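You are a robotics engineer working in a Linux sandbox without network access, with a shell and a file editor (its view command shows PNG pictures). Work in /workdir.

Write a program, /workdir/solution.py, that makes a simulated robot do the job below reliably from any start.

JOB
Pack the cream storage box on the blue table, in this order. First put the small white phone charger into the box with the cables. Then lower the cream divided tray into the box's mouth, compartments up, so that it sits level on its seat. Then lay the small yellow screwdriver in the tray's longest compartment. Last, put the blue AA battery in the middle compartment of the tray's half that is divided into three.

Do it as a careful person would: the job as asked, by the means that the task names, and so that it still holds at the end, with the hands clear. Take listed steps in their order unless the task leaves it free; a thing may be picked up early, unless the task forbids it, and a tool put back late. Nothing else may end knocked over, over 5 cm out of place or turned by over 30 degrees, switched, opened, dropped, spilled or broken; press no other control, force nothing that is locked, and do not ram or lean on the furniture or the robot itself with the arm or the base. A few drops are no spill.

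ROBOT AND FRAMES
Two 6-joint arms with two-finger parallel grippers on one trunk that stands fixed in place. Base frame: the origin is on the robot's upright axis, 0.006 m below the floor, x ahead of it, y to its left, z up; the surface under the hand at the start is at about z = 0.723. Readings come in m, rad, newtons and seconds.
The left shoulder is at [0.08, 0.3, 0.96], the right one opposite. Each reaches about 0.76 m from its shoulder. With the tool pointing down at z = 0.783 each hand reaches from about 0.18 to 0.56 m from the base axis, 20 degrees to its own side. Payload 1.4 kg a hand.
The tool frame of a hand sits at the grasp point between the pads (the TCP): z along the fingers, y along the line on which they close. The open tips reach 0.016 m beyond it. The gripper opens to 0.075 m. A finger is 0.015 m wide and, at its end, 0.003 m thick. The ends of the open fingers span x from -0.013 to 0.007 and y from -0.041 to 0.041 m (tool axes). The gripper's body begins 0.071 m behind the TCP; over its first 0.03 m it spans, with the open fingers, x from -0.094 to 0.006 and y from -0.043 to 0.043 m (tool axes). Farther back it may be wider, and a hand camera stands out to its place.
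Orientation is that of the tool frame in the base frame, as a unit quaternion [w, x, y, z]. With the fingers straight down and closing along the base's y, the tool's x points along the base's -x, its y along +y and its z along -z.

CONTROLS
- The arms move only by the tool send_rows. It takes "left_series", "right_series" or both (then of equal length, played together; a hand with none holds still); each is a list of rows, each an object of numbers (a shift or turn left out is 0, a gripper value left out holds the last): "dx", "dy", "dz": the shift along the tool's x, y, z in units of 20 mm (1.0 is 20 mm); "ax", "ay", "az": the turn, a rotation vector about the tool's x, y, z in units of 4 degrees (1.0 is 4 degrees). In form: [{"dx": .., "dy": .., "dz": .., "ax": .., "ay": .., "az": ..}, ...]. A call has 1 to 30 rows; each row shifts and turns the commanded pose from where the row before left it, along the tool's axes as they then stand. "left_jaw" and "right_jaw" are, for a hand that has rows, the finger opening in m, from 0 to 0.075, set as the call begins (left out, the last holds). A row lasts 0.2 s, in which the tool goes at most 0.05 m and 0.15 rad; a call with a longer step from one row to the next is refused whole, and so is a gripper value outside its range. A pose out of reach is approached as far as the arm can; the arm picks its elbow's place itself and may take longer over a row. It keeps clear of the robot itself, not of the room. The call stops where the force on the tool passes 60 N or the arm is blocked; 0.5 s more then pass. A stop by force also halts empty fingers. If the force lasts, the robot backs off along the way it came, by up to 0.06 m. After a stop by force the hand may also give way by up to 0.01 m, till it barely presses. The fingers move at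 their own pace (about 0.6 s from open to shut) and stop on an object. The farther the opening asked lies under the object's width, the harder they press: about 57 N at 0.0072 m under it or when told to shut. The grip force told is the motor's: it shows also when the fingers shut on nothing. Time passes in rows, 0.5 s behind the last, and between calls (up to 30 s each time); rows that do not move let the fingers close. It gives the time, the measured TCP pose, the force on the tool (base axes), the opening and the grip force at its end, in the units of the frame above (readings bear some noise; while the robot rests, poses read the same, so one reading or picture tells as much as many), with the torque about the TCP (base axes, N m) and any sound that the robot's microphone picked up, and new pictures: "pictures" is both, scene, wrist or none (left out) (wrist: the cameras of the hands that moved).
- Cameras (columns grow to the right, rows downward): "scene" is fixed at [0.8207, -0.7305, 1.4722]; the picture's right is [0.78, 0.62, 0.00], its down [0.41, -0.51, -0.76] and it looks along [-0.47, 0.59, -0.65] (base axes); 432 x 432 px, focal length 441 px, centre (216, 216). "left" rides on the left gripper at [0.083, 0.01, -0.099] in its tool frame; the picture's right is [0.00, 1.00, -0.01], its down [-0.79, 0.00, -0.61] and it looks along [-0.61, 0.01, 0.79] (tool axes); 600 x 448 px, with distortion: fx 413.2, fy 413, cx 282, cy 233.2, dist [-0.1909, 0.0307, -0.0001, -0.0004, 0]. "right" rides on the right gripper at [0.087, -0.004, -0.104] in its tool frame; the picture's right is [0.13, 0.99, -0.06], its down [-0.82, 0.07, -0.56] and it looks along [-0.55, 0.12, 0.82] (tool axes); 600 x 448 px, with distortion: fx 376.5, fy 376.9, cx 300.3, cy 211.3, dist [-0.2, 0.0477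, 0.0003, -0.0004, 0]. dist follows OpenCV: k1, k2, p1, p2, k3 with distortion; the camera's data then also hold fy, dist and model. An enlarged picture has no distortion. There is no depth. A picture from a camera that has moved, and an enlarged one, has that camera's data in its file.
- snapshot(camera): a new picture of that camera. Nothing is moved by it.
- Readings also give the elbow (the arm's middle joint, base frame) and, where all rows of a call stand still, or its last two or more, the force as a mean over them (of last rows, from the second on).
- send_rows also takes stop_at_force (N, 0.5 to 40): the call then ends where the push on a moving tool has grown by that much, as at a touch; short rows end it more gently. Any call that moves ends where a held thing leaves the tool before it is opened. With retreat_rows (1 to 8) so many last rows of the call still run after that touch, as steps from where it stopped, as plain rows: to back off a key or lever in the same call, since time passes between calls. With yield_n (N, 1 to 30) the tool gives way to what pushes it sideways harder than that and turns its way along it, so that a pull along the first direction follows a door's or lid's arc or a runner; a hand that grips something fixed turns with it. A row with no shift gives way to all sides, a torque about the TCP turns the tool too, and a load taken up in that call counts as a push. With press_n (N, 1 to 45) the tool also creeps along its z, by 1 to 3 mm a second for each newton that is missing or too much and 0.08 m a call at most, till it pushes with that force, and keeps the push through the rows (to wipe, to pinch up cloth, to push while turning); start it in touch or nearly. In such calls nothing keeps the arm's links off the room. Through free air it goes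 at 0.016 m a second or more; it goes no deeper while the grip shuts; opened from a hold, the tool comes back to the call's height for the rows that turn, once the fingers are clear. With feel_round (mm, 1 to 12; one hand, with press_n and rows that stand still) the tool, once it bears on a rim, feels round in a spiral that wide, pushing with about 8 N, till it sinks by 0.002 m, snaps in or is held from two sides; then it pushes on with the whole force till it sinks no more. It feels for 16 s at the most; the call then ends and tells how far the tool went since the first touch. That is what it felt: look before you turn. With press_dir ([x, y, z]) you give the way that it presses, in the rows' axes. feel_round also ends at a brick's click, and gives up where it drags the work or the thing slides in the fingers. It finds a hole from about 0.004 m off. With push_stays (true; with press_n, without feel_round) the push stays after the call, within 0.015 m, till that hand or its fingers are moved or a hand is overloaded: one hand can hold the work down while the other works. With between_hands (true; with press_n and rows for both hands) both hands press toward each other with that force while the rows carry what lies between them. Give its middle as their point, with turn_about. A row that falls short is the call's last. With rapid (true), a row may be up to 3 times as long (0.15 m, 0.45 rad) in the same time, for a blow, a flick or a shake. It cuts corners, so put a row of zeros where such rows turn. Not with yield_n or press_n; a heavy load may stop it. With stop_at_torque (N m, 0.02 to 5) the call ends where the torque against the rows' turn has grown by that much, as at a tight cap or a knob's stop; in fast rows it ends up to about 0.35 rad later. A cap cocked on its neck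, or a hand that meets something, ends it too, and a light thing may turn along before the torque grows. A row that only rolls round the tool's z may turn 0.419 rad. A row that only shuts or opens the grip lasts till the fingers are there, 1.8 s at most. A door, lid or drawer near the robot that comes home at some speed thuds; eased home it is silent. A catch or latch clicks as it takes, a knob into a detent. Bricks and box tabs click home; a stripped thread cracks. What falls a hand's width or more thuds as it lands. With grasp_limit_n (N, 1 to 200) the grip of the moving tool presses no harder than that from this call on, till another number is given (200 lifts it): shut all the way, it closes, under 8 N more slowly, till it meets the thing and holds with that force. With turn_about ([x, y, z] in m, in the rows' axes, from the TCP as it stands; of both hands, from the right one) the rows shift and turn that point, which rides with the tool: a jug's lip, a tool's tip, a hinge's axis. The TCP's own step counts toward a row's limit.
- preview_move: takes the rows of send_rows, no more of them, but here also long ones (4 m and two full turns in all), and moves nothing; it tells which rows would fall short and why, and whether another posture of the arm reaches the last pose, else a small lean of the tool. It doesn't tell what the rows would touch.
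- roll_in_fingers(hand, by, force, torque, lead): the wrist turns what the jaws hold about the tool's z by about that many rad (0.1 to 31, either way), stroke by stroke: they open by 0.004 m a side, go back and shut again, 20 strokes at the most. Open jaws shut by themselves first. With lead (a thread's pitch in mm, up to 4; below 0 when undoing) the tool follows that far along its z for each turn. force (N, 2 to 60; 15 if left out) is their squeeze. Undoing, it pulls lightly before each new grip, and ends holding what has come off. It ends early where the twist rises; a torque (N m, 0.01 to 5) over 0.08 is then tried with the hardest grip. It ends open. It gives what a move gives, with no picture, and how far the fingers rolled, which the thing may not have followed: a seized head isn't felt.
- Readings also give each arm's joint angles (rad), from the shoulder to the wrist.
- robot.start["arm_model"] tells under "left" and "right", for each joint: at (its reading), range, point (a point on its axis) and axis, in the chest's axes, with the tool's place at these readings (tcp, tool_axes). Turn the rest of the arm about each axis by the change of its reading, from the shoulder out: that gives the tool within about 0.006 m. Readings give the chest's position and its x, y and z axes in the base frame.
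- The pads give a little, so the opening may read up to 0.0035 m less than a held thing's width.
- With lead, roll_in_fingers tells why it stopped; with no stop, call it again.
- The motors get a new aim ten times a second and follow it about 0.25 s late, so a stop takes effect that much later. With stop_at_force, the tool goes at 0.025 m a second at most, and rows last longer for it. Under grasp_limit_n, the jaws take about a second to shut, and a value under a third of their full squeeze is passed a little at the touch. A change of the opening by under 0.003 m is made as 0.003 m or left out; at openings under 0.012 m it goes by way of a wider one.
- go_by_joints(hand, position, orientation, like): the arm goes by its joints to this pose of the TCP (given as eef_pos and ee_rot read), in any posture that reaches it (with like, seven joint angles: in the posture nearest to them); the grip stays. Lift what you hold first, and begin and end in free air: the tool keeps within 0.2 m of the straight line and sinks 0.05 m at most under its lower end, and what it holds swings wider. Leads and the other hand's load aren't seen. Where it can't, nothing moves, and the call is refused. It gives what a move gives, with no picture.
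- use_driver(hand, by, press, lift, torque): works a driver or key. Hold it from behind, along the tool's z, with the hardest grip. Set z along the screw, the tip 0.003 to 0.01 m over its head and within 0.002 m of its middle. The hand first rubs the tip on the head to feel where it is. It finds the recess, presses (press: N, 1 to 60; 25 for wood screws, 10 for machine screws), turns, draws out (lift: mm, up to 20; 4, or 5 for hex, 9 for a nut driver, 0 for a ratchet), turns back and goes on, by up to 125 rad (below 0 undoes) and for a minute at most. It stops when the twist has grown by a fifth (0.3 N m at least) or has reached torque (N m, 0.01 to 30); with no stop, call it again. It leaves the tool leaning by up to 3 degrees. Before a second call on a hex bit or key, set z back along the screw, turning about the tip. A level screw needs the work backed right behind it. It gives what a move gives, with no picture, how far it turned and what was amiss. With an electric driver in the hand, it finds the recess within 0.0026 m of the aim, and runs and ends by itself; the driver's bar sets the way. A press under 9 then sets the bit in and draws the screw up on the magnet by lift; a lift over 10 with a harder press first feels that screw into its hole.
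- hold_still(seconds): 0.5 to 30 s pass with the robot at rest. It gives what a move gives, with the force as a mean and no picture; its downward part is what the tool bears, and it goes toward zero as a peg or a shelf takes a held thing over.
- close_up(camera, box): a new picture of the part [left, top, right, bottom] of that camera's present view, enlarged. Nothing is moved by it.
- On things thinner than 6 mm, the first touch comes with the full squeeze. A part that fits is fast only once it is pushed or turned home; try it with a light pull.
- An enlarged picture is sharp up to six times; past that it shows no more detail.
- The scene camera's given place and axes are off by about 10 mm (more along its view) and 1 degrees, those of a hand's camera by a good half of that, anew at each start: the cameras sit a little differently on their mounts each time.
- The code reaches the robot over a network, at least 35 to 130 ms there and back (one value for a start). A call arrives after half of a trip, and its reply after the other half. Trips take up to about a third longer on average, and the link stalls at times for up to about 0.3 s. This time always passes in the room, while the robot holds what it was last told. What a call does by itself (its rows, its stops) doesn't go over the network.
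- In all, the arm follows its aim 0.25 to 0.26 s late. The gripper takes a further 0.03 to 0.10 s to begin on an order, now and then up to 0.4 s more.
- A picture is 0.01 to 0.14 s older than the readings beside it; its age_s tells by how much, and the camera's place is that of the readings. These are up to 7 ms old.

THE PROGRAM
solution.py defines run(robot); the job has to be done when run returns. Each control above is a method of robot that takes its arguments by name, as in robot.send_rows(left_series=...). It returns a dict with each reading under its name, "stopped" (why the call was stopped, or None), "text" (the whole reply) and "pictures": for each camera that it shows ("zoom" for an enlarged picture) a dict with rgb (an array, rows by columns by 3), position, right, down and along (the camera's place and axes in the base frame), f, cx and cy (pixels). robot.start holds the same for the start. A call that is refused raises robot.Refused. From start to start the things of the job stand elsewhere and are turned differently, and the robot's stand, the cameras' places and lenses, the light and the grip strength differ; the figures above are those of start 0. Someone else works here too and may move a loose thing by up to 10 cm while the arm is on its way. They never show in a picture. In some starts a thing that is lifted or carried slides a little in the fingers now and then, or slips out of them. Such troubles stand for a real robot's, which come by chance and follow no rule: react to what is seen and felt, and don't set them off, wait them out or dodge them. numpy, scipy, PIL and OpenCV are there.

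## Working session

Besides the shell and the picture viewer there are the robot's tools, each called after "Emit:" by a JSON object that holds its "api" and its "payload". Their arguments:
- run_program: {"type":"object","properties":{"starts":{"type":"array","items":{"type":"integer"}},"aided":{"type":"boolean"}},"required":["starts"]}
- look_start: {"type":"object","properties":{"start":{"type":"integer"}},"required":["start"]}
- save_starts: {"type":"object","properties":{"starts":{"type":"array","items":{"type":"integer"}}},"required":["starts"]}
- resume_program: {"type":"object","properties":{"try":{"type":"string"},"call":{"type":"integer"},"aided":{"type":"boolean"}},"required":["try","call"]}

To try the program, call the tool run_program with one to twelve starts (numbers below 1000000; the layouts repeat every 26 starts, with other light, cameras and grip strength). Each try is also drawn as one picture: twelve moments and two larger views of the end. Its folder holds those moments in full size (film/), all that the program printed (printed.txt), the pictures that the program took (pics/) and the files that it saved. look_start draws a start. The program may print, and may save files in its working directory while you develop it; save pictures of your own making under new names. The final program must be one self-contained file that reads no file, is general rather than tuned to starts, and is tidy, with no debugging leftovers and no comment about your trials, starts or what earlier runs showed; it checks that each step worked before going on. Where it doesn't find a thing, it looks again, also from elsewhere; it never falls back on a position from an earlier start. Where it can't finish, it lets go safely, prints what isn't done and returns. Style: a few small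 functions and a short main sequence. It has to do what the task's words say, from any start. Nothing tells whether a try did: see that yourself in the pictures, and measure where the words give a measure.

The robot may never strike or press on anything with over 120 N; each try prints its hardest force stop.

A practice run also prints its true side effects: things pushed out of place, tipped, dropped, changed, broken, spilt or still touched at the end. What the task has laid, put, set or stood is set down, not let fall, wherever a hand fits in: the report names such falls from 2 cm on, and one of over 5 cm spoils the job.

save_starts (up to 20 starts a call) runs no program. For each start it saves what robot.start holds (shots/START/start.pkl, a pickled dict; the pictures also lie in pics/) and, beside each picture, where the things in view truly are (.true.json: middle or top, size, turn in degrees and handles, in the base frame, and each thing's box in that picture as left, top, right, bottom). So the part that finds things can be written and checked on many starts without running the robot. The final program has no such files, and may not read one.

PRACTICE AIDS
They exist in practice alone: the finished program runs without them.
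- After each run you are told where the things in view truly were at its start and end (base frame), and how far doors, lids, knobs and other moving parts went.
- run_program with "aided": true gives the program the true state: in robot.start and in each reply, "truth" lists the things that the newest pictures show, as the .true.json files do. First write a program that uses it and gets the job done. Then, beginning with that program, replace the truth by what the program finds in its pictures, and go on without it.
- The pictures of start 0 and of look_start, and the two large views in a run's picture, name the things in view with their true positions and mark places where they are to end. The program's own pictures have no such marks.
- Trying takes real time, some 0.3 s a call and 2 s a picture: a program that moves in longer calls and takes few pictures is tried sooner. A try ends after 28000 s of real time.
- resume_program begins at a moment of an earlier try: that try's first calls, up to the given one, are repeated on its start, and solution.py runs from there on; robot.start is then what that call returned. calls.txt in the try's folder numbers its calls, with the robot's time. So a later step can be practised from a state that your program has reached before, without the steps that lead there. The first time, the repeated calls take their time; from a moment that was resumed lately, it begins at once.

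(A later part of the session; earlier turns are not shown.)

```bash
cd /workdir && cat parts/p5_room.py parts/p6_arm.py parts/p7_look.py
```

```text
# ---------------------------------------------------------------- free space

def outline_distance(points, half_x, half_y, radius):
    x, y = np.abs(points[..., 0]) - half_x + radius, np.abs(points[..., 1]) - half_y + radius
    return corner_distance(x, y) - radius


def corner_distance(a, b):
    """Signed distance to the region where both a and b are below zero."""
    return np.hypot(np.maximum(a, 0), np.maximum(b, 0)) + np.minimum(np.maximum(a, b), 0)


def box_distance(local, berth):
    """Seen from outside, the box stands straight down from its lip and grips, and a berth wider."""
    taper = 0.09 * np.maximum(-local[..., 2], 0)
    inner = outline_distance(local, 0.121 - taper, 0.085 - taper, 0.024)
    return corner_distance(np.maximum(-inner, outline_distance(local, 0.142, 0.096, 0.04) - berth), local[..., 2])


def tray_distance(local):
    x, y, z = np.moveaxis(local, -1, 0)
    taper = 0.3 * np.clip(-z, 0, TRAY_HEIGHT)
    inner = outline_distance(local, 0.117 - taper - 0.014 * np.exp(-(y / 0.016) ** 2), 0.082 - taper, 0.026)
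    walls = np.minimum(np.minimum(np.abs(y), np.abs(x - CROSS_WALL)), np.hypot(x - HALF_WALL, np.minimum(y, 0)))
    handle = corner_distance(np.abs(x - 0.01) - 0.03, np.hypot(y, z + 0.003) - 0.0055)
    return np.min([corner_distance(np.abs(inner - 0.004) - 0.004, z), handle,
                   corner_distance(np.maximum(walls - 0.001, inner), z - WALL_TOP)], axis=0)


class Room:
    """What is known of the workplace: its scale, the table's height, and where things were last seen."""

    def __init__(self):
        self.scale, self.table, self.berth, self.setbacks = LARGEST, TABLE_HEIGHT * LARGEST, 0.008, 0
        self.box, self.tray, self.places = None, None, {}

    def distance(self, points):
        """From each point to the robot's shoulder plate or the walls of the box and tray, whichever is nearest."""
        if self.box is None:
            return points[..., 2] - self.table - BOX_HEIGHT * self.scale
        nearest = corner_distance(points[..., 0] - 0.125, points[..., 2] - 0.9)
        for frame, measure in ((self.box, lambda local: box_distance(local, self.berth)), (self.tray, tray_distance)):
            if frame is not None:
                nearest = np.minimum(nearest, measure(apply(inv(frame), points) / self.scale) * self.scale)
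        return nearest


# Parts of the hand as balls: rows of x, y, z and radius in the tool frame.
NOTHING = np.zeros((0, 4))
HAND = np.array([(x, y, -0.081, 0.01) for x in np.linspace(-0.086, -0.002, 5) for y in np.linspace(-0.037, 0.037, 4)]
                + [(-0.044, 0, z, 0.036) for z in (-0.115, -0.14, -0.17)] + [(-0.08, 0, -0.11, 0.02)]
                + [(x, 0, -0.108, 0.011) for x in (0.01, 0.03, 0.05, 0.07)] + [(0.089, 0, -0.109, 0.021)])
ROUGH_HAND = np.array([(-0.01, 0, -0.02), (-0.06, 0, -0.07), (-0.044, 0, -0.13), (0.06, 0, -0.11)])
FINGER_RAIL = np.array([(x, y, z, 0) for x in (-0.094, 0) for y in np.linspace(-0.09, 0.09, 7) for z in (-0.066, -0.1)])
FINGERTIP, LIMB_RADIUS = 0.016, 0.055


def fingers(opening):
    """The outlines of both fingers' outer faces."""
    z = np.r_[np.linspace(-0.064, FINGERTIP, 19), FINGERTIP, np.linspace(FINGERTIP, -0.064, 12)]
    x = np.r_[np.interp(z[:19], [-0.064, -0.04, -0.008, FINGERTIP], [-0.085, -0.05, -0.018, -0.005]), 0, [0.006] * 12]
    y = opening / 2 + np.interp(z, [-0.064, -0.02, FINGERTIP], [0.028, 0.012, 0.003])
    return np.r_[vector(x, y, z, 0), vector(x, -y, z, 0)]


def held(balls, grip):
    """A thing's balls in the tool frame, where grip is the tool's pose in the thing's frame."""
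    return np.c_[apply(inv(grip), balls[:, :3]), balls[:, 3]]


def lowest(tool, balls):
    return (apply(tool, balls[:, :3])[..., 2] - balls[:, 3]).min(-1)


# ---------------------------------------------------------------- arms

WIDE_OPEN, HOVER = 0.075, 0.06
MOST_LEAD = np.array([0.009, 0.009, 0.018, 0.05, 0.05, 0.05])


class Arm:
    """One arm. Its poses are where the tool truly is: the motors' reading turned by the bend that its camera shows."""

    def __init__(self, robot, name, room):
        self.robot, self.name, self.room = robot, name, room
        self.root = np.r_[robot.start["arm_model"][name]["point"][0][:2], robot.start["chest position"][2]]
        self.bend, self.squint, self.mount, self.tilts = np.zeros(3), np.zeros(3), np.zeros(3), []
        self.other, self.bound_for = None, []
        self.load, self.grip, self.taken_at = NOTHING, None, None
        self.backdrops = [View(robot.start["pictures"][name]).rgb.max(-1)]
        self.read(robot.start)
        self.command, self.jaw = self.reading, WIDE_OPEN

    def read(self, reply):
        rotation = Rotation.from_quat(np.roll(reply[self.name + "_ee_rot"], -1)).as_matrix()
        self.reading, self.opening = pose(reply[self.name + "_eef_pos"], rotation), reply[self.name + "_opening"]

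    def swing(self, tool):
        return turn("z", joints_for(self.root, tool)[..., 0])

    def bent(self, tool, sense=1):
        swing = self.swing(tool)
        return pose(tool[..., :3, 3], (swing @ twist(np.r_[0, 0, 0, sense * self.bend]) @ inv(swing) @ tool)[..., :3, :3])

    @property
    def at(self):
        return self.bent(self.reading)

    @property
    def aim(self):
        return self.bent(self.command)

    @property
    def load_at(self):
        return self.at @ inv(self.grip)

    def joints(self, tool):
        return joints_for(self.root, self.bent(tool, -1))

    def level_by(self, frame):
        """Refines the arm's bend and the camera's squint from the frame just seen of something that is level."""
        effect = np.c_[self.swing(self.at)[:2, :3], self.at[:2, :3]]
        self.tilts.append(np.c_[effect, effect @ np.r_[self.bend, self.squint] + np.cross(frame[:3, 2], UP)[:2]])
        rows = np.vstack(self.tilts + [np.diag([0.1] * 3 + [0.4] * 3 + [0])])
        self.bend, self.squint = np.linalg.lstsq(rows[:, :6], rows[:, 6], rcond=None)[0].reshape(2, 3)
        note("level", np.degrees(self.bend), np.degrees(self.squint), self.mount * 1000)  #D

    def limbs(self, tool):
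        """Centres of large balls that cover the forearm, the wrist and the hand."""
        places = chain_for(self.root, within_limits(self.joints(tool)))[1]
        return np.concatenate([places, apply(tool, ROUGH_HAND)], -2)

    def crowding(self, tool, opening, load, margin, headroom):
        """A cost of having the fingers or their load within margin of anything, or within headroom of the table."""
        reached, places = chain_for(self.root, within_limits(self.joints(tool)))
        tool, fine = self.bent(reached), np.r_[fingers(opening), load]
        points = np.concatenate([apply(tool, np.r_[fine, HAND][:, :3]), places], -2)
        radii = np.r_[fine[:, 3], HAND[:, 3] + 0.006, [LIMB_RADIUS] * 3]
        others = self.other.limbs(np.array([self.other.at] + self.other.bound_for)).reshape(-1, 3)
        between = norm(self.limbs(tool)[..., None, :] - others, axis=-1).min(-1) - 2 * LIMB_RADIUS
        lacks = (shortfall(self.room.distance(points) - radii, margin), shortfall(between, 0.04),
                 shortfall(points[..., 2] - radii - self.room.table, headroom))
        return sum((lack ** 2).sum(-1) for lack in lacks) / 0.003 ** 2

    def effort(self, tool, opening, load=NOTHING):
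        """A cost of coming straight down to a pose."""
        way_down = np.array([tool, raised(tool, HOVER)])
        return [1, 0.3] @ strain(self.joints(way_down)) + self.crowding(way_down, opening, load, 0.007, 0).max(0)

    def follow(self, route, pace):
        """Goes along a chain of poses, as far as the joints allow, at most pace metres a row."""
        joints = np.r_[[joints_for(self.root, self.command)], within_limits(self.joints(route))]
        steps = steps_between(chain_for(self.root, joints)[0])
        run = np.r_[0, np.cumsum(np.maximum(norm(steps[:, :3], axis=1), norm(steps[:, 3:], axis=1) / 3) + 1e-9)]
        share = np.linspace(0, 1, int(1.5 * run[-1] / pace) + 2)
        marks = share ** 2 * (3 - 2 * share) * run[-1]
        poses = chain_for(self.root, np.column_stack([np.interp(marks, run, angles) for angles in joints.T]))[0]
        for first in range(0, len(poses) - 1, 30):
            self.send(poses[first:first + 31])

    def send(self, poses, **options):
        rows = [dict(zip(("dx", "dy", "dz", "ax", "ay", "az"), step.tolist()))
                for step in steps_between(poses) / np.repeat([0.02, np.radians(4)], 3)]
        reply = self.robot.send_rows(**{self.name + "_series": rows, self.name + "_jaw": self.jaw}, **options)
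        self.read(reply)
        trouble = reply["stopped"] or ("out of reach" in reply["text"] and "out of reach")
        self.command = self.reading if trouble else poses[-1]
        note("move", self.name, len(rows), self.at, self.aim, self.opening, reply)  #D
        if len(self.load) and self.opening < 0.0005:
            self.load = NOTHING
            raise Setback("it slipped out of the fingers")
        if trouble:
            raise Setback(f"the {self.name} arm was stopped: {trouble}")
        return reply

    def move(self, target, pace=0.02):
        self.follow(line(self.aim, target), pace)

    def steer(self, target):
        """Moves so that the tool itself gets to the target, though it trails its command."""
        lead = np.clip(np.r_[(self.aim - self.at)[:3, 3], rotvec(inv(self.at) @ self.aim)], -MOST_LEAD, MOST_LEAD)
        self.move(shifted(target, lead[:3]) @ twist(np.r_[0, 0, 0, lead[3:]]), 0.014)

    def travel(self, target):
        """Goes up, across and down, as high as it takes to pass everything."""
        self.bound_for = []
        if all(apart(self.aim, target) < [0.025, 0.2]):
            return self.move(target)
        joints = np.linspace(self.joints(self.aim), within_limits(self.joints(target)), 16)
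        across = self.bent(chain_for(self.root, joints)[0])
        levels = np.arange(0.65, 1.25, 0.015)
        routes = raised(across, shortfall(across[:, 2, 3], levels[:, None]))
        route = routes[(self.crowding(routes, self.opening, self.load, 0.03, 0.05).max(1) + 30 * levels).argmin()]
        self.follow(np.r_[line(self.aim, route[0]), route, line(route[-1], target)], 0.035 if len(self.load) else 0.045)

    def lower(self, target, before, beyond):
        """Feels its way down from before above the target to beyond below it; tells whether it was held up."""
        self.steer(raised(target, min(before, (self.at - target)[2, 3])))
        for _ in range(25):
            height = (self.at - target)[2, 3]
            if height < 0.002 - beyond:
                return False
            self.steer(raised(target, max(height - 0.006, -beyond)))
            stuck = (self.at - target)[2, 3] > height - 0.0015
            if (self.at - self.aim)[2, 3] > (0.009 if stuck else 0.018):
                return True
        raise Setback(f"the {self.name} hand does not get down")

    def set_jaw(self, opening):
        self.jaw = float(opening)
        self.send(np.array([self.command] * 5))

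    def grasp(self, frame, balls, widths):
        """Shuts the fingers on a thing that is made of balls in a frame."""
        self.set_jaw(0)
        if not widths[0] < self.opening < widths[1]:
            raise Setback("the fingers missed it")
        self.grip, self.taken_at = inv(frame) @ self.at, self.at
        self.load = held(balls, self.grip)

    def let_go(self):
        self.load = NOTHING
        if not self.jaw:
            self.set_jaw(max(self.opening + 0.011, 0.02))
        self.move(raised(self.at, HOVER))
        self.jaw = WIDE_OPEN

    def look(self, correction=np.eye(4)):
        """A picture from the hand's camera, with both arms and the load marked as unusable."""
        reply = self.send(np.array([self.command] * 2), pictures="wrist")
        view = View(reply["pictures"][self.name])
        if len(self.backdrops) < 4 and self.opening > WIDE_OPEN - 0.001:
            self.backdrops.append(view.rgb.max(-1))
            error, misfit = mount_error(view, self.reading, self.opening, cv2.blur(np.max(self.backdrops, 0), (3, 3)))
            if misfit < 8 and norm(error) < 0.025:
                self.mount = error
        squint = pose(FINGERTIP * UP) @ twist(np.r_[0, 0, 0, self.squint]) @ pose(-FINGERTIP * UP)
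        view.frame = self.at @ squint @ pose(self.mount) @ inv(self.reading) @ view.frame
        for outer in np.split(fingers(self.opening), 2):
            view.hide(self.at, np.r_[outer, outer * [1, 0, 1, 1] + [0, np.sign(outer[0, 1]) * self.opening / 2, 0, 0]])
        view.hide(self.at, FINGER_RAIL)
        view.hide(self.at, self.load)
        view.frame = correction @ view.frame
        view.hide(self.other.at, np.r_[fingers(self.other.opening), HAND])
        note("look", self.name, view, self.at, self.mount, self.bend, reply.get("truth"))  #D
        return view


# ---------------------------------------------------------------- looking for things

CAMERA, SIGHT = np.array([0.085, 0, -0.1]), np.array([-0.45, 0, 0.893])
SLANTS = [(0.15, 0, -1), (0.6, 0.4, -1), (0.6, -0.4, -1)]
TABLE_SPOTS = [(0.45, -0.33), (0.6, -0.25), (0.35, -0.2), (0.4, -0.52)]
HALF_TURN, YAWS = turn("z", np.pi), np.radians(np.arange(0, 360, 6))


def look_at(arm, point, distance, slant=SLANTS[0], headings=(-2.2, 2.2)):
    """Takes the hand's camera to where it sees a point from about that distance and direction."""
    def tool_for(heading, lean, side, reach):
        return tool_pose(point, heading, lean, side) @ pose(-CAMERA - np.multiply.outer(reach, SIGHT))

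    def cost(*values):
        tool = tool_for(*values)
        astray = norm(tool[..., :3, :3] @ SIGHT - slant / norm(slant), axis=-1)
        detour = norm(arm.joints(tool) - arm.joints(arm.aim), axis=-1)
        return (strain(arm.joints(tool)) + arm.crowding(tool, arm.opening, arm.load, 0.035, 0.07)
                + (astray / 0.35) ** 2 + ((values[3] - distance) / 0.04) ** 2 + 0.3 * detour ** 2)

    arm.travel(tool_for(*best_of(cost, [headings[0], -0.6, -0.8, 0.22], [headings[1], 1.0, 0.8, 0.6], 1200)[0]))
    return arm.look()


def guesses_in(view, model, planes, extent, yaws):
    """The most promising guesses (frame, scale) in some planes, each given with a scale."""
    found = [guess for plane, scale in planes for guess in search_edges(view, model, plane, extent, scale, yaws)]
    return [guess[1:] for guess in sorted(found, key=lambda guess: -guess[0])[:10]]


def best_fit(view, model, guesses):
    """Of the fits that start from guesses (frame, scale), the one that explains most edges, with its scale."""
    def best(starts):
        fits = [fit_edges(view, model, frame, scale) + (scale,) for frame, scale in starts]
        return max(fits, key=lambda fit: (fit[1] - 0.45) * fit[2])

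    rough, _, _, scale = best((frame @ flip, scale) for frame, scale in guesses for flip in (np.eye(4), HALF_TURN))
    nudges = [pose(0.008 * way) for way in np.r_[np.eye(3), -np.eye(3), [np.zeros(3)]]]
    return best((rough @ flip @ nudge, scale) for nudge in nudges for flip in (np.eye(4), HALF_TURN))


def sight(view, model, guess, scale):
    """The frame of the box or tray near a guess, or None if the picture does not show it well."""
    rises, tilts = (-0.02, 0, 0.02), [(0, 0), (0.18, 0), (-0.18, 0), (0, 0.18), (0, -0.18)]
    near = [(guess @ twist([0, 0, rise, *tilt, 0]), scale) for rise in rises for tilt in tilts]
    far = [(pose(guess[:3, 3] + rise * UP), scale) for rise in rises]
    frame, match, seen, _ = best_fit(view, model, [(guess, scale)] + guesses_in(view, model, far, 0.15, YAWS)
                                     + guesses_in(view, model, near, 0.05, np.radians([-8, -4, 0, 4, 8])))
    if model is BOX_EDGES and apart(guess, frame)[1] > np.pi / 2:
        frame = frame @ HALF_TURN
    note("sight", "box" if model is BOX_EDGES else "tray", frame, match, seen, scale, guess, len(model))  #D
    return frame if match > 0.7 and seen > 0.25 else None


def locate(arm, model, guess, from_here=False):
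    """Finds the box or tray again, looking from several sides if need be."""
    views = (look_at(arm, guess[:3, 3], 0.33 + 0.04 * k, slant) for k, slant in enumerate(SLANTS))
    for view in itertools.chain([arm.look()] if from_here else [], views):
        frame = sight(view, model, guess, arm.room.scale)
        if frame is not None:
            return frame
    raise Setback(f"the {'box' if model is BOX_EDGES else 'tray'} is not in sight")


def discover(arm, model, height, spots):
    """Finds the box or tray and its scale. Its rim is level, which also tells how the arm is bent."""
    for slant, spot in itertools.product(SLANTS, spots):
        point, scales = np.r_[spot, height], []
        for distance, side in ((0.42, -1), (0.34, -1), (0.34, 1), (0.38, -1), (0.38, 1)):
            view = look_at(arm, point, distance, slant, sorted([0.9 * side, 2.2 * side]))
            planes = [(pose(np.r_[point[:2], height * scale]), scale) for scale in np.arange(SMALLEST, LARGEST, 0.02)]
            frame, match, seen, tried = best_fit(view, model, guesses_in(view, model, planes, 0.22, YAWS))
            note("sight", "box" if model is BOX_EDGES else "tray", frame, match, seen, tried, pose(point))  #D
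            if match < 0.8 or tilt_of(frame) > 0.2:
                break
            point = frame[:3, 3]
            if seen > 0.55:
                arm.level_by(frame)
                scales.append(view.eye[2] / (height + apply(inv(frame), view.eye)[2] / tried))
                point = view.eye + (point - view.eye) * scales[-1] / tried
            if len(scales) == 3:
                return pose(point) @ turn("z", yaw_of(frame)), np.mean(scales[1:])
    raise Setback(f"the {'box' if model is BOX_EDGES else 'tray'} is not in sight")


def within(frame, point, half_x, half_y):
    return bool((np.abs(apply(inv(frame), point)[:2]) < [half_x, half_y]).all())


def spot_thing(view, room, thing, centre):
    """The frame of a small thing that the picture shows on the table round a centre, or where it belongs, or None."""
    s, yaw = room.scale, yaw_of(room.places.get(thing, np.eye(4)))
    found = [(misfit, frame) for misfit, frame in find_thing(view, thing, np.r_[centre[:2], room.table], 0.3, yaw, True)
             if not within(room.box, frame[:3, 3], 0.11 * s, 0.075 * s)]
    if thing in room.places:
        floor = room.box[:3, 3] + (CABLES if thing is CHARGER else FLANGE + TRAY_FLOOR) * s * UP
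        found += [(misfit - 2.5, frame) for misfit, frame in find_thing(view, thing, floor, 0.16, yaw, False)
                  if within(room.box, frame[:3, 3], 0.11 * s, 0.08 * s)]
    note("thing", thing.name, sorted(found, key=lambda candidate: candidate[0])[:3])  #D
    return min(found + [(3.6, None)], key=lambda candidate: candidate[0])[1]


def seek(arm, thing, from_here=False):
    """Finds a small thing: where it was last, else anywhere on this arm's side of the table, or in the box."""
    room = arm.room
    spots = [room.places[thing][:3, 3]] if thing in room.places else []
    spots += [np.r_[spot, room.table] for spot in TABLE_SPOTS] + [room.box[:3, 3]]
    views = ((look_at(arm, spot, 0.33, slant), spot) for slant in SLANTS[:2] for spot in spots)
    for view, spot in itertools.chain([(arm.look(), spots[0])] if from_here else [], views):
        frames = {each: spot_thing(view, room, each, spot)
                  for each in (CHARGER, SCREWDRIVER, BATTERY) if each is thing or each not in room.places}
        room.places.update({each: frame for each, frame in frames.items() if frame is not None})
        if frames[thing] is not None:
            return frames[thing]
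    raise Setback(f"the {thing.name} is not in sight")


def approach(arm, frame, plan, find, height=HOVER):
    """Hovers over the pose planned for a thing, until a fresh look shows that the thing has stayed put."""
    target = plan(frame)
    arm.travel(raised(target, height))
    for _ in range(5):
        seen = find(frame)
        moved = apart(frame, seen)
        target, frame = plan(seen) if any(moved > [0.025, 0.25]) else seen @ inv(frame) @ target, seen
        arm.travel(raised(target, height))
        if all(moved < [0.012, 0.12]):
            return target, frame
    raise Setback("it does not stay in one place")
```

```bash
cd /workdir && cat parts/p8_job.py
```

```text
# ---------------------------------------------------------------- handling the small things

SPREAD = 0.026
HOLLOWS = [(0.025, 0.02), (-0.025, -0.02), (0.025, -0.02), (-0.025, 0.02), (0, 0)]
LONG_COMPARTMENT, MIDDLE_COMPARTMENT = (0.033, -0.039, 0.078, 0.04), (0.008, 0.039, 0.049, 0.04)


def plan_pick(arm, thing, grip, frame):
    """The best tool pose for taking a thing with this grip, fingertips on the floor, and its cost."""
    roll, skew = (np.radians(grid.ravel()) for grid in np.meshgrid(np.arange(-40, 41, 4), np.arange(-30, 31, 10)))
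    tools = frame @ turn("z", skew) @ turn("x", roll) @ grip
    tools = raised(tools, frame[2, 3] - thing.height / 2 - lowest(tools, fingers(thing.width + SPREAD)))
    costs = arm.effort(tools, thing.width + SPREAD) + (roll / 0.25) ** 2 + (skew / 0.2) ** 2
    return tools[costs.argmin()], costs.min()


def plan_place(arm, thing, grip, spot, leeway):
    """The best tool pose for laying a thing down within leeway of a spot on a floor, and its cost."""
    load = held(thing.balls, grip)

    def tool_for(x, y, rise, yaw, pitch, roll):
        lying = spot @ pose(vector(x, y, 0)) @ turn("z", yaw) @ turn("y", pitch) @ turn("x", roll)
        tool = lying @ pose([-thing.middle, 0, 0]) @ grip
        return raised(tool, spot[2, 3] + rise - lowest(tool, np.r_[fingers(thing.width), load]))

    def cost(x, y, rise, yaw, pitch, roll):
        return (arm.effort(tool_for(x, y, rise, yaw, pitch, roll), thing.width + 0.01, load)
                + (x ** 2 + y ** 2 + 4 * rise ** 2) * 4 / leeway ** 2 + (pitch / 0.12) ** 2 + (roll / 0.4) ** 2)

    values, least = best_of(cost, [-leeway, -leeway, 0, -3.6, -0.35, -0.8], [leeway, leeway, leeway * 0.7, 3.6, 0.35, 0.8], 1500)
    note("place", thing.name, values, least)  #D
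    return tool_for(*values), least


def plan_grasp(arm, thing, frame, spot, leeway):
    """The tool pose for taking a thing so that it can also be laid down at the spot."""
    grips = [tool_pose([0, 0, 0], heading, lean) @ pose([0, 0, thing.height / 2 - FINGERTIP])
             for heading in (0, np.pi) for lean in np.radians([-12, 0, 12, 25, 38])]
    options = sorted(((grip,) + plan_pick(arm, thing, grip, frame) for grip in grips), key=lambda option: option[2])
    best, least = None, 150
    for grip, tool, cost in options:
        cost += 12 * (1 + grip[2, 2])
        if cost < least:
            cost += plan_place(arm, thing, grip, spot, leeway)[1]
        if cost < least:
            best, least = tool, cost
    note("grasp", thing.name, best, least)  #D
    if best is None:
        raise Setback(f"the {thing.name} is out of reach")
    return best


def pick_up(arm, thing, frame, spot, leeway):
    """Sets the fingertips down on both sides of a thing, checks that it is between them, and lifts it."""
    room, opening = arm.room, thing.width + SPREAD
    target, frame = approach(arm, frame, lambda seen: plan_grasp(arm, thing, seen, spot, leeway),
                             lambda _: seek(arm, thing, from_here=True))
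    on_table = frame[2, 3] < room.table + 0.03
    arm.jaw = opening
    arm.lower(target, 0.028, 0.02)
    floor = lowest(arm.at, fingers(opening))
    note("touch", floor, room.table)  #D
    if floor > frame[2, 3] + 0.012:
        room.berth += 0.006
        raise Setback("the hand landed on something")
    found = find_thing(arm.look(), thing, np.r_[frame[:2, 3], floor], 0.08, yaw_of(frame), on_table)
    note("thing", thing.name, found[:3])  #D
    place = (found[0][1] if found and found[0][0] < 4 else frame)[:2, 3]
    frame = pose(np.r_[place, floor + thing.height / 2], frame[:3, :3])
    along, across, _ = apply(inv(frame), apply(arm.at, [0, 0, FINGERTIP - thing.height / 2]))
    if abs(along) > 0.3 * thing.length or abs(across) > SPREAD / 2:
        raise Setback(f"the {thing.name} is not between the fingers")
    askew = wrap(yaw_of(inv(frame) @ arm.at @ turn("z", np.pi / 2)) + np.pi / 2, np.pi)
    arm.grasp(frame @ pose([0, across, 0]) @ turn("z", askew), thing.balls, (0.55 * thing.width, 1.3 * thing.width))
    if on_table:
        room.table = floor
    arm.move(raised(arm.at, HOVER))


def charger_top(arm):
    """How far the held charger reaches above the underside of the seated tray."""
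    heights = apply(inv(arm.room.box) @ arm.at, arm.load[:, :3])[:, 2] + arm.load[:, 3]
    return heights.max() - (FLANGE - TRAY_HEIGHT) * arm.room.scale


def feel_for_hollow(arm, cables):
    """Lowers the held charger here and there among the cables, until it rests well under the tray's seat."""
    def rests_at(target):
        arm.move(raised(arm.at, shortfall(arm.at[2, 3], target[2, 3] + 0.08)))
        arm.travel(raised(target, 0.08))
        touched = arm.lower(target, 0.04, 0.035)
        note("probe", target, touched, charger_top(arm))  #D
        return charger_top(arm) if touched else 0

    plans = [plan_place(arm, CHARGER, arm.grip, cables @ pose([x, y, 0]), 0.03) for x, y in HOLLOWS]
    targets, tops = [target for target, cost in plans if cost < min(cost for _, cost in plans) + 8], []
    for target in targets:
        tops.append(rests_at(target))
        if tops[-1] < -0.012:
            return
    rests_at(targets[np.argmin(tops)])


def stow_charger(arm):
    """Tells whether the charger lies in the box; if it does not, lays it there."""
    room = arm.room
    cables = pose(CABLES * room.scale * UP)

    def find_box(guess):
        room.box = levelled(locate(arm, BOX_EDGES, guess, from_here=True))
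        return room.box

    def plan(box):
        return plan_place(arm, CHARGER, arm.grip, box @ cables, 0.03)[0]

    if not len(arm.load):
        frame = seek(arm, CHARGER)
        if frame[2, 3] > room.table + 0.04:
            return True
        pick_up(arm, CHARGER, frame, room.box @ cables, 0.04)
    approach(arm, room.box, plan, find_box, 0.13)
    feel_for_hollow(arm, room.box @ cables)
    room.places[CHARGER] = arm.load_at
    arm.let_go()
    return False


def lay_in_tray(arm, thing, compartment):
    """Tells whether the thing lies in its compartment; if it does not, lays it there."""
    room, s = arm.room, arm.room.scale
    x, y, half_x, half_y = np.multiply(compartment, s)
    floor = pose([x, y, TRAY_FLOOR * s])

    def find_tray(guess):
        room.tray = levelled(locate(arm, SEATED_EDGES, guess, from_here=True))
        room.box = raised(room.tray, -FLANGE * s)
        return room.tray

    def plan(tray):
        return plan_place(arm, thing, arm.grip, tray @ floor, 0.02)[0]

    if not len(arm.load):
        frame = seek(arm, thing)
        if within(room.tray @ floor, frame[:3, 3], half_x, half_y):
            return True
        pick_up(arm, thing, frame, room.tray @ floor, 0.02)
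    arm.lower(approach(arm, room.tray, plan, find_tray, 0.085)[0], 0.04, 0.016)
    room.places[thing] = arm.load_at
    arm.let_go()
    return False


# ---------------------------------------------------------------- handling the tray

WALL_SPREAD = 0.034
TRAY_HULL = np.r_[TRAY_RIM[::4, :3], TRAY_RIM[::4, :3] * 0.86 - TRAY_HEIGHT * UP]
WATCH_SLANTS = [(0.35, 0.55, -0.75), (0.1, 0.65, -0.75), (0.5, 0.35, -0.75)]


def seats(room):
    return room.box @ pose([0, 0, FLANGE * room.scale]) @ np.array([np.eye(4), HALF_TURN])


def plan_tray_grasp(arm, tray):
    """The tool pose for taking the tray by its handle or an inner wall so that it can also be seated."""
    s = arm.room.scale
    walls = [(0.01, 0, 0), (-0.07, 0, 0), (0.078, 0, 0),
             (CROSS_WALL, 0.04, np.pi / 2), (CROSS_WALL, -0.04, np.pi / 2), (HALF_WALL, 0.04, np.pi / 2)]
    grips = np.array([pose([x * s, y * s, TRAY_FLOOR * s + 0.022]) @ turn("z", way) @ tool_pose([along, 0, 0], heading, lean)
                      for x, y, way in walls for along in np.linspace(-0.014, 0.014, 5) for heading in (0, np.pi)
                      for lean in np.radians(np.arange(-15, 46, 5))])
    reserve = 0.04 * (arm.room.box[:3, 3] - arm.root) + HOVER * UP
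    seating = np.min([arm.effort(seat @ grips, WALL_SPREAD) + 0.2 * strain(arm.joints(shifted(seat @ grips, reserve)))
                      for seat in seats(arm.room)], axis=0)
    across = inv(grips)[:, 1, 3]
    imbalance = (norm(grips[:, :2, 3], axis=1) ** 2 - 0.6 * across ** 2) / 0.025 ** 2
    costs = arm.effort(tray @ grips, WALL_SPREAD) + seating + imbalance + 12 * (1 + grips[:, 2, 2])
    note("grasp", "tray", grips[costs.argmin()], costs.min())  #D
    return tray @ grips[costs.argmin()]


def take_tray(arm):
    room = arm.room

    def find_tray(guess, from_here=True):
        room.tray = locate(arm, TRAY_EDGES, guess, from_here)
        return levelled(room.tray) if tilt_of(room.tray) < 0.06 else room.tray

    target, tray = approach(arm, find_tray(room.tray, False), lambda seen: plan_tray_grasp(arm, seen), find_tray)
    arm.jaw = WALL_SPREAD
    if arm.lower(target, 0.04, 0) and (arm.at - target)[2, 3] > 0.008:
        raise Setback("the fingers landed on the tray")
    seen = sight(arm.look(), TRAY_EDGES, tray, room.scale)
    if seen is not None and any(apart(tray, seen) > [0.012, 0.2]):
        raise Setback("the tray has moved")
    arm.grasp(tray, vector(*TRAY_HULL.T * room.scale, 0.03), (0.0005, 0.014))


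def watch_box(watcher):
    """Takes a hand to a place from which to watch the box; gives the correction that makes its pictures true to it."""
    room = watcher.room
    look_at(watcher, room.box[:3, 3] + 0.06 * UP, 0.38, WATCH_SLANTS[room.setbacks % len(WATCH_SLANTS)])
    seen = locate(watcher, BOX_EDGES, room.box, from_here=True)
    room.box = raised(levelled(seen), room.table + BOX_HEIGHT * room.scale - seen[2, 3])
    return room.box @ inv(seen)


def line_up(arm, look, seat, height):
    """Brings the held tray to a height over its seat; tells how far off to the side it was last seen."""
    astray = np.inf
    for _ in range(3):
        arm.steer(raised(seat @ arm.grip, height))
        tray = sight(look(), TRAY_EDGES, arm.load_at, arm.room.scale)
        if tray is None:
            break
        arm.grip = inv(tray) @ arm.at
        astray = norm((apply(inv(seat) @ tray, TRAY_HULL) - TRAY_HULL)[:, :2], axis=1).max()
        note("lined", height, inv(seat) @ tray, astray)  #D
        if max(astray, 0.1 * tilt_of(tray)) < max(0.005, height - 0.06):
            break
    return astray


def seat_tray(arm, watcher):
    """Lowers the tray into the box while the other hand's camera watches; tells whether it then lies on the rim."""
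    room = arm.room
    if not len(arm.load):
        park(watcher)
        take_tray(arm)
    if within(room.box, arm.load_at[:3, 3], 0.15, 0.12):
        park(arm)
    flip = arm.effort(seats(room) @ arm.grip, WALL_SPREAD).argmin()
    arm.bound_for = [raised(seats(room)[flip] @ arm.grip, height) for height in (0, 0.11)]
    look = functools.partial(watcher.look, watch_box(watcher))
    seat = seats(room)[flip]
    arm.travel(raised(seat @ arm.grip, 0.11))
    for height, allowed in ((0.1, 0.1), (0.075, 0.05), (0.06, 0.03), (0.046, 0.015)):
        if line_up(arm, look, seat, height) > allowed:
            raise Setback("the tray does not line up with the box")
    line_up(arm, look, seat, 0.025)
    arm.lower(seat @ arm.grip, 0.015, 0.015)
    room.tray = seat
    arm.let_go()
    park(arm)
    tray = sight(look(), TRAY_WALLS, seat, room.scale)
    if tray is None:
        return False
    room.tray = tray
    gaps = apply(inv(seat) @ tray, TRAY_RIM[:, :3] * room.scale)[:, 2]
    note("seated", inv(seat) @ tray, gaps.min(), gaps.max())  #D
    return np.abs(gaps).max() < 0.006


# ---------------------------------------------------------------- the job

def park(arm):
    side = np.sign(arm.root[1])
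    arm.travel(tool_pose([0.27, 0.42 * side, 1.08], 0.35 * side, 0.27))


def survey(left, right):
    room = left.room
    box, box_scale = discover(right, BOX_EDGES, TABLE_HEIGHT + BOX_HEIGHT, [(0.5, -0.07), (0.5, -0.25), (0.5, 0.1)])
    room.box, room.scale, room.table = box, box_scale, TABLE_HEIGHT * box_scale
    room.tray, _ = discover(left, TRAY_EDGES, TABLE_HEIGHT + TRAY_HEIGHT, [(0.5, 0.3), (0.4, 0.45), (0.6, 0.2)])
    park(left)
    note("survey", room.box, room.tray, room.scale, _)  #D
    return True


def retire(arm):
    """Puts back whatever the hand still holds, and takes the hand away."""
    if len(arm.load):
        arm.travel(raised(arm.taken_at, HOVER))
        arm.lower(arm.taken_at, 0.03, 0.01)
        arm.let_go()
    park(arm)
    return True


def persist(step, arms):
    """Repeats a step, a few times at most, until it reports that it is done."""
    for _ in range(7):
        try:
            for arm in arms:
                if not len(arm.load) and arm.jaw < WIDE_OPEN:
                    arm.let_go()
            if step():
                return True
        except Setback as setback:
            arms[0].room.setbacks += 1
            print("Setback:", setback)
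            note("setback", str(setback))  #D
    return False


def run(robot):
    room = Room()
    left, right = Arm(robot, "left", room), Arm(robot, "right", room)
    left.other, right.other = right, left
    steps = [("find the box and the tray", lambda: survey(left, right)),
             ("put the charger into the box", lambda: stow_charger(right)),
             ("seat the tray", lambda: seat_tray(left, right)),
             ("lay the screwdriver in the tray", lambda: lay_in_tray(right, SCREWDRIVER, LONG_COMPARTMENT)),
             ("put the battery in the tray", lambda: lay_in_tray(right, BATTERY, MIDDLE_COMPARTMENT))]
    while steps and persist(steps[0][1], (left, right)):
        steps.pop(0)
    for arm in (left, right):
        persist(lambda: retire(arm), [arm])
    print("Not done: " + "; ".join(name for name, _ in steps) if steps else "The box is packed.")
```

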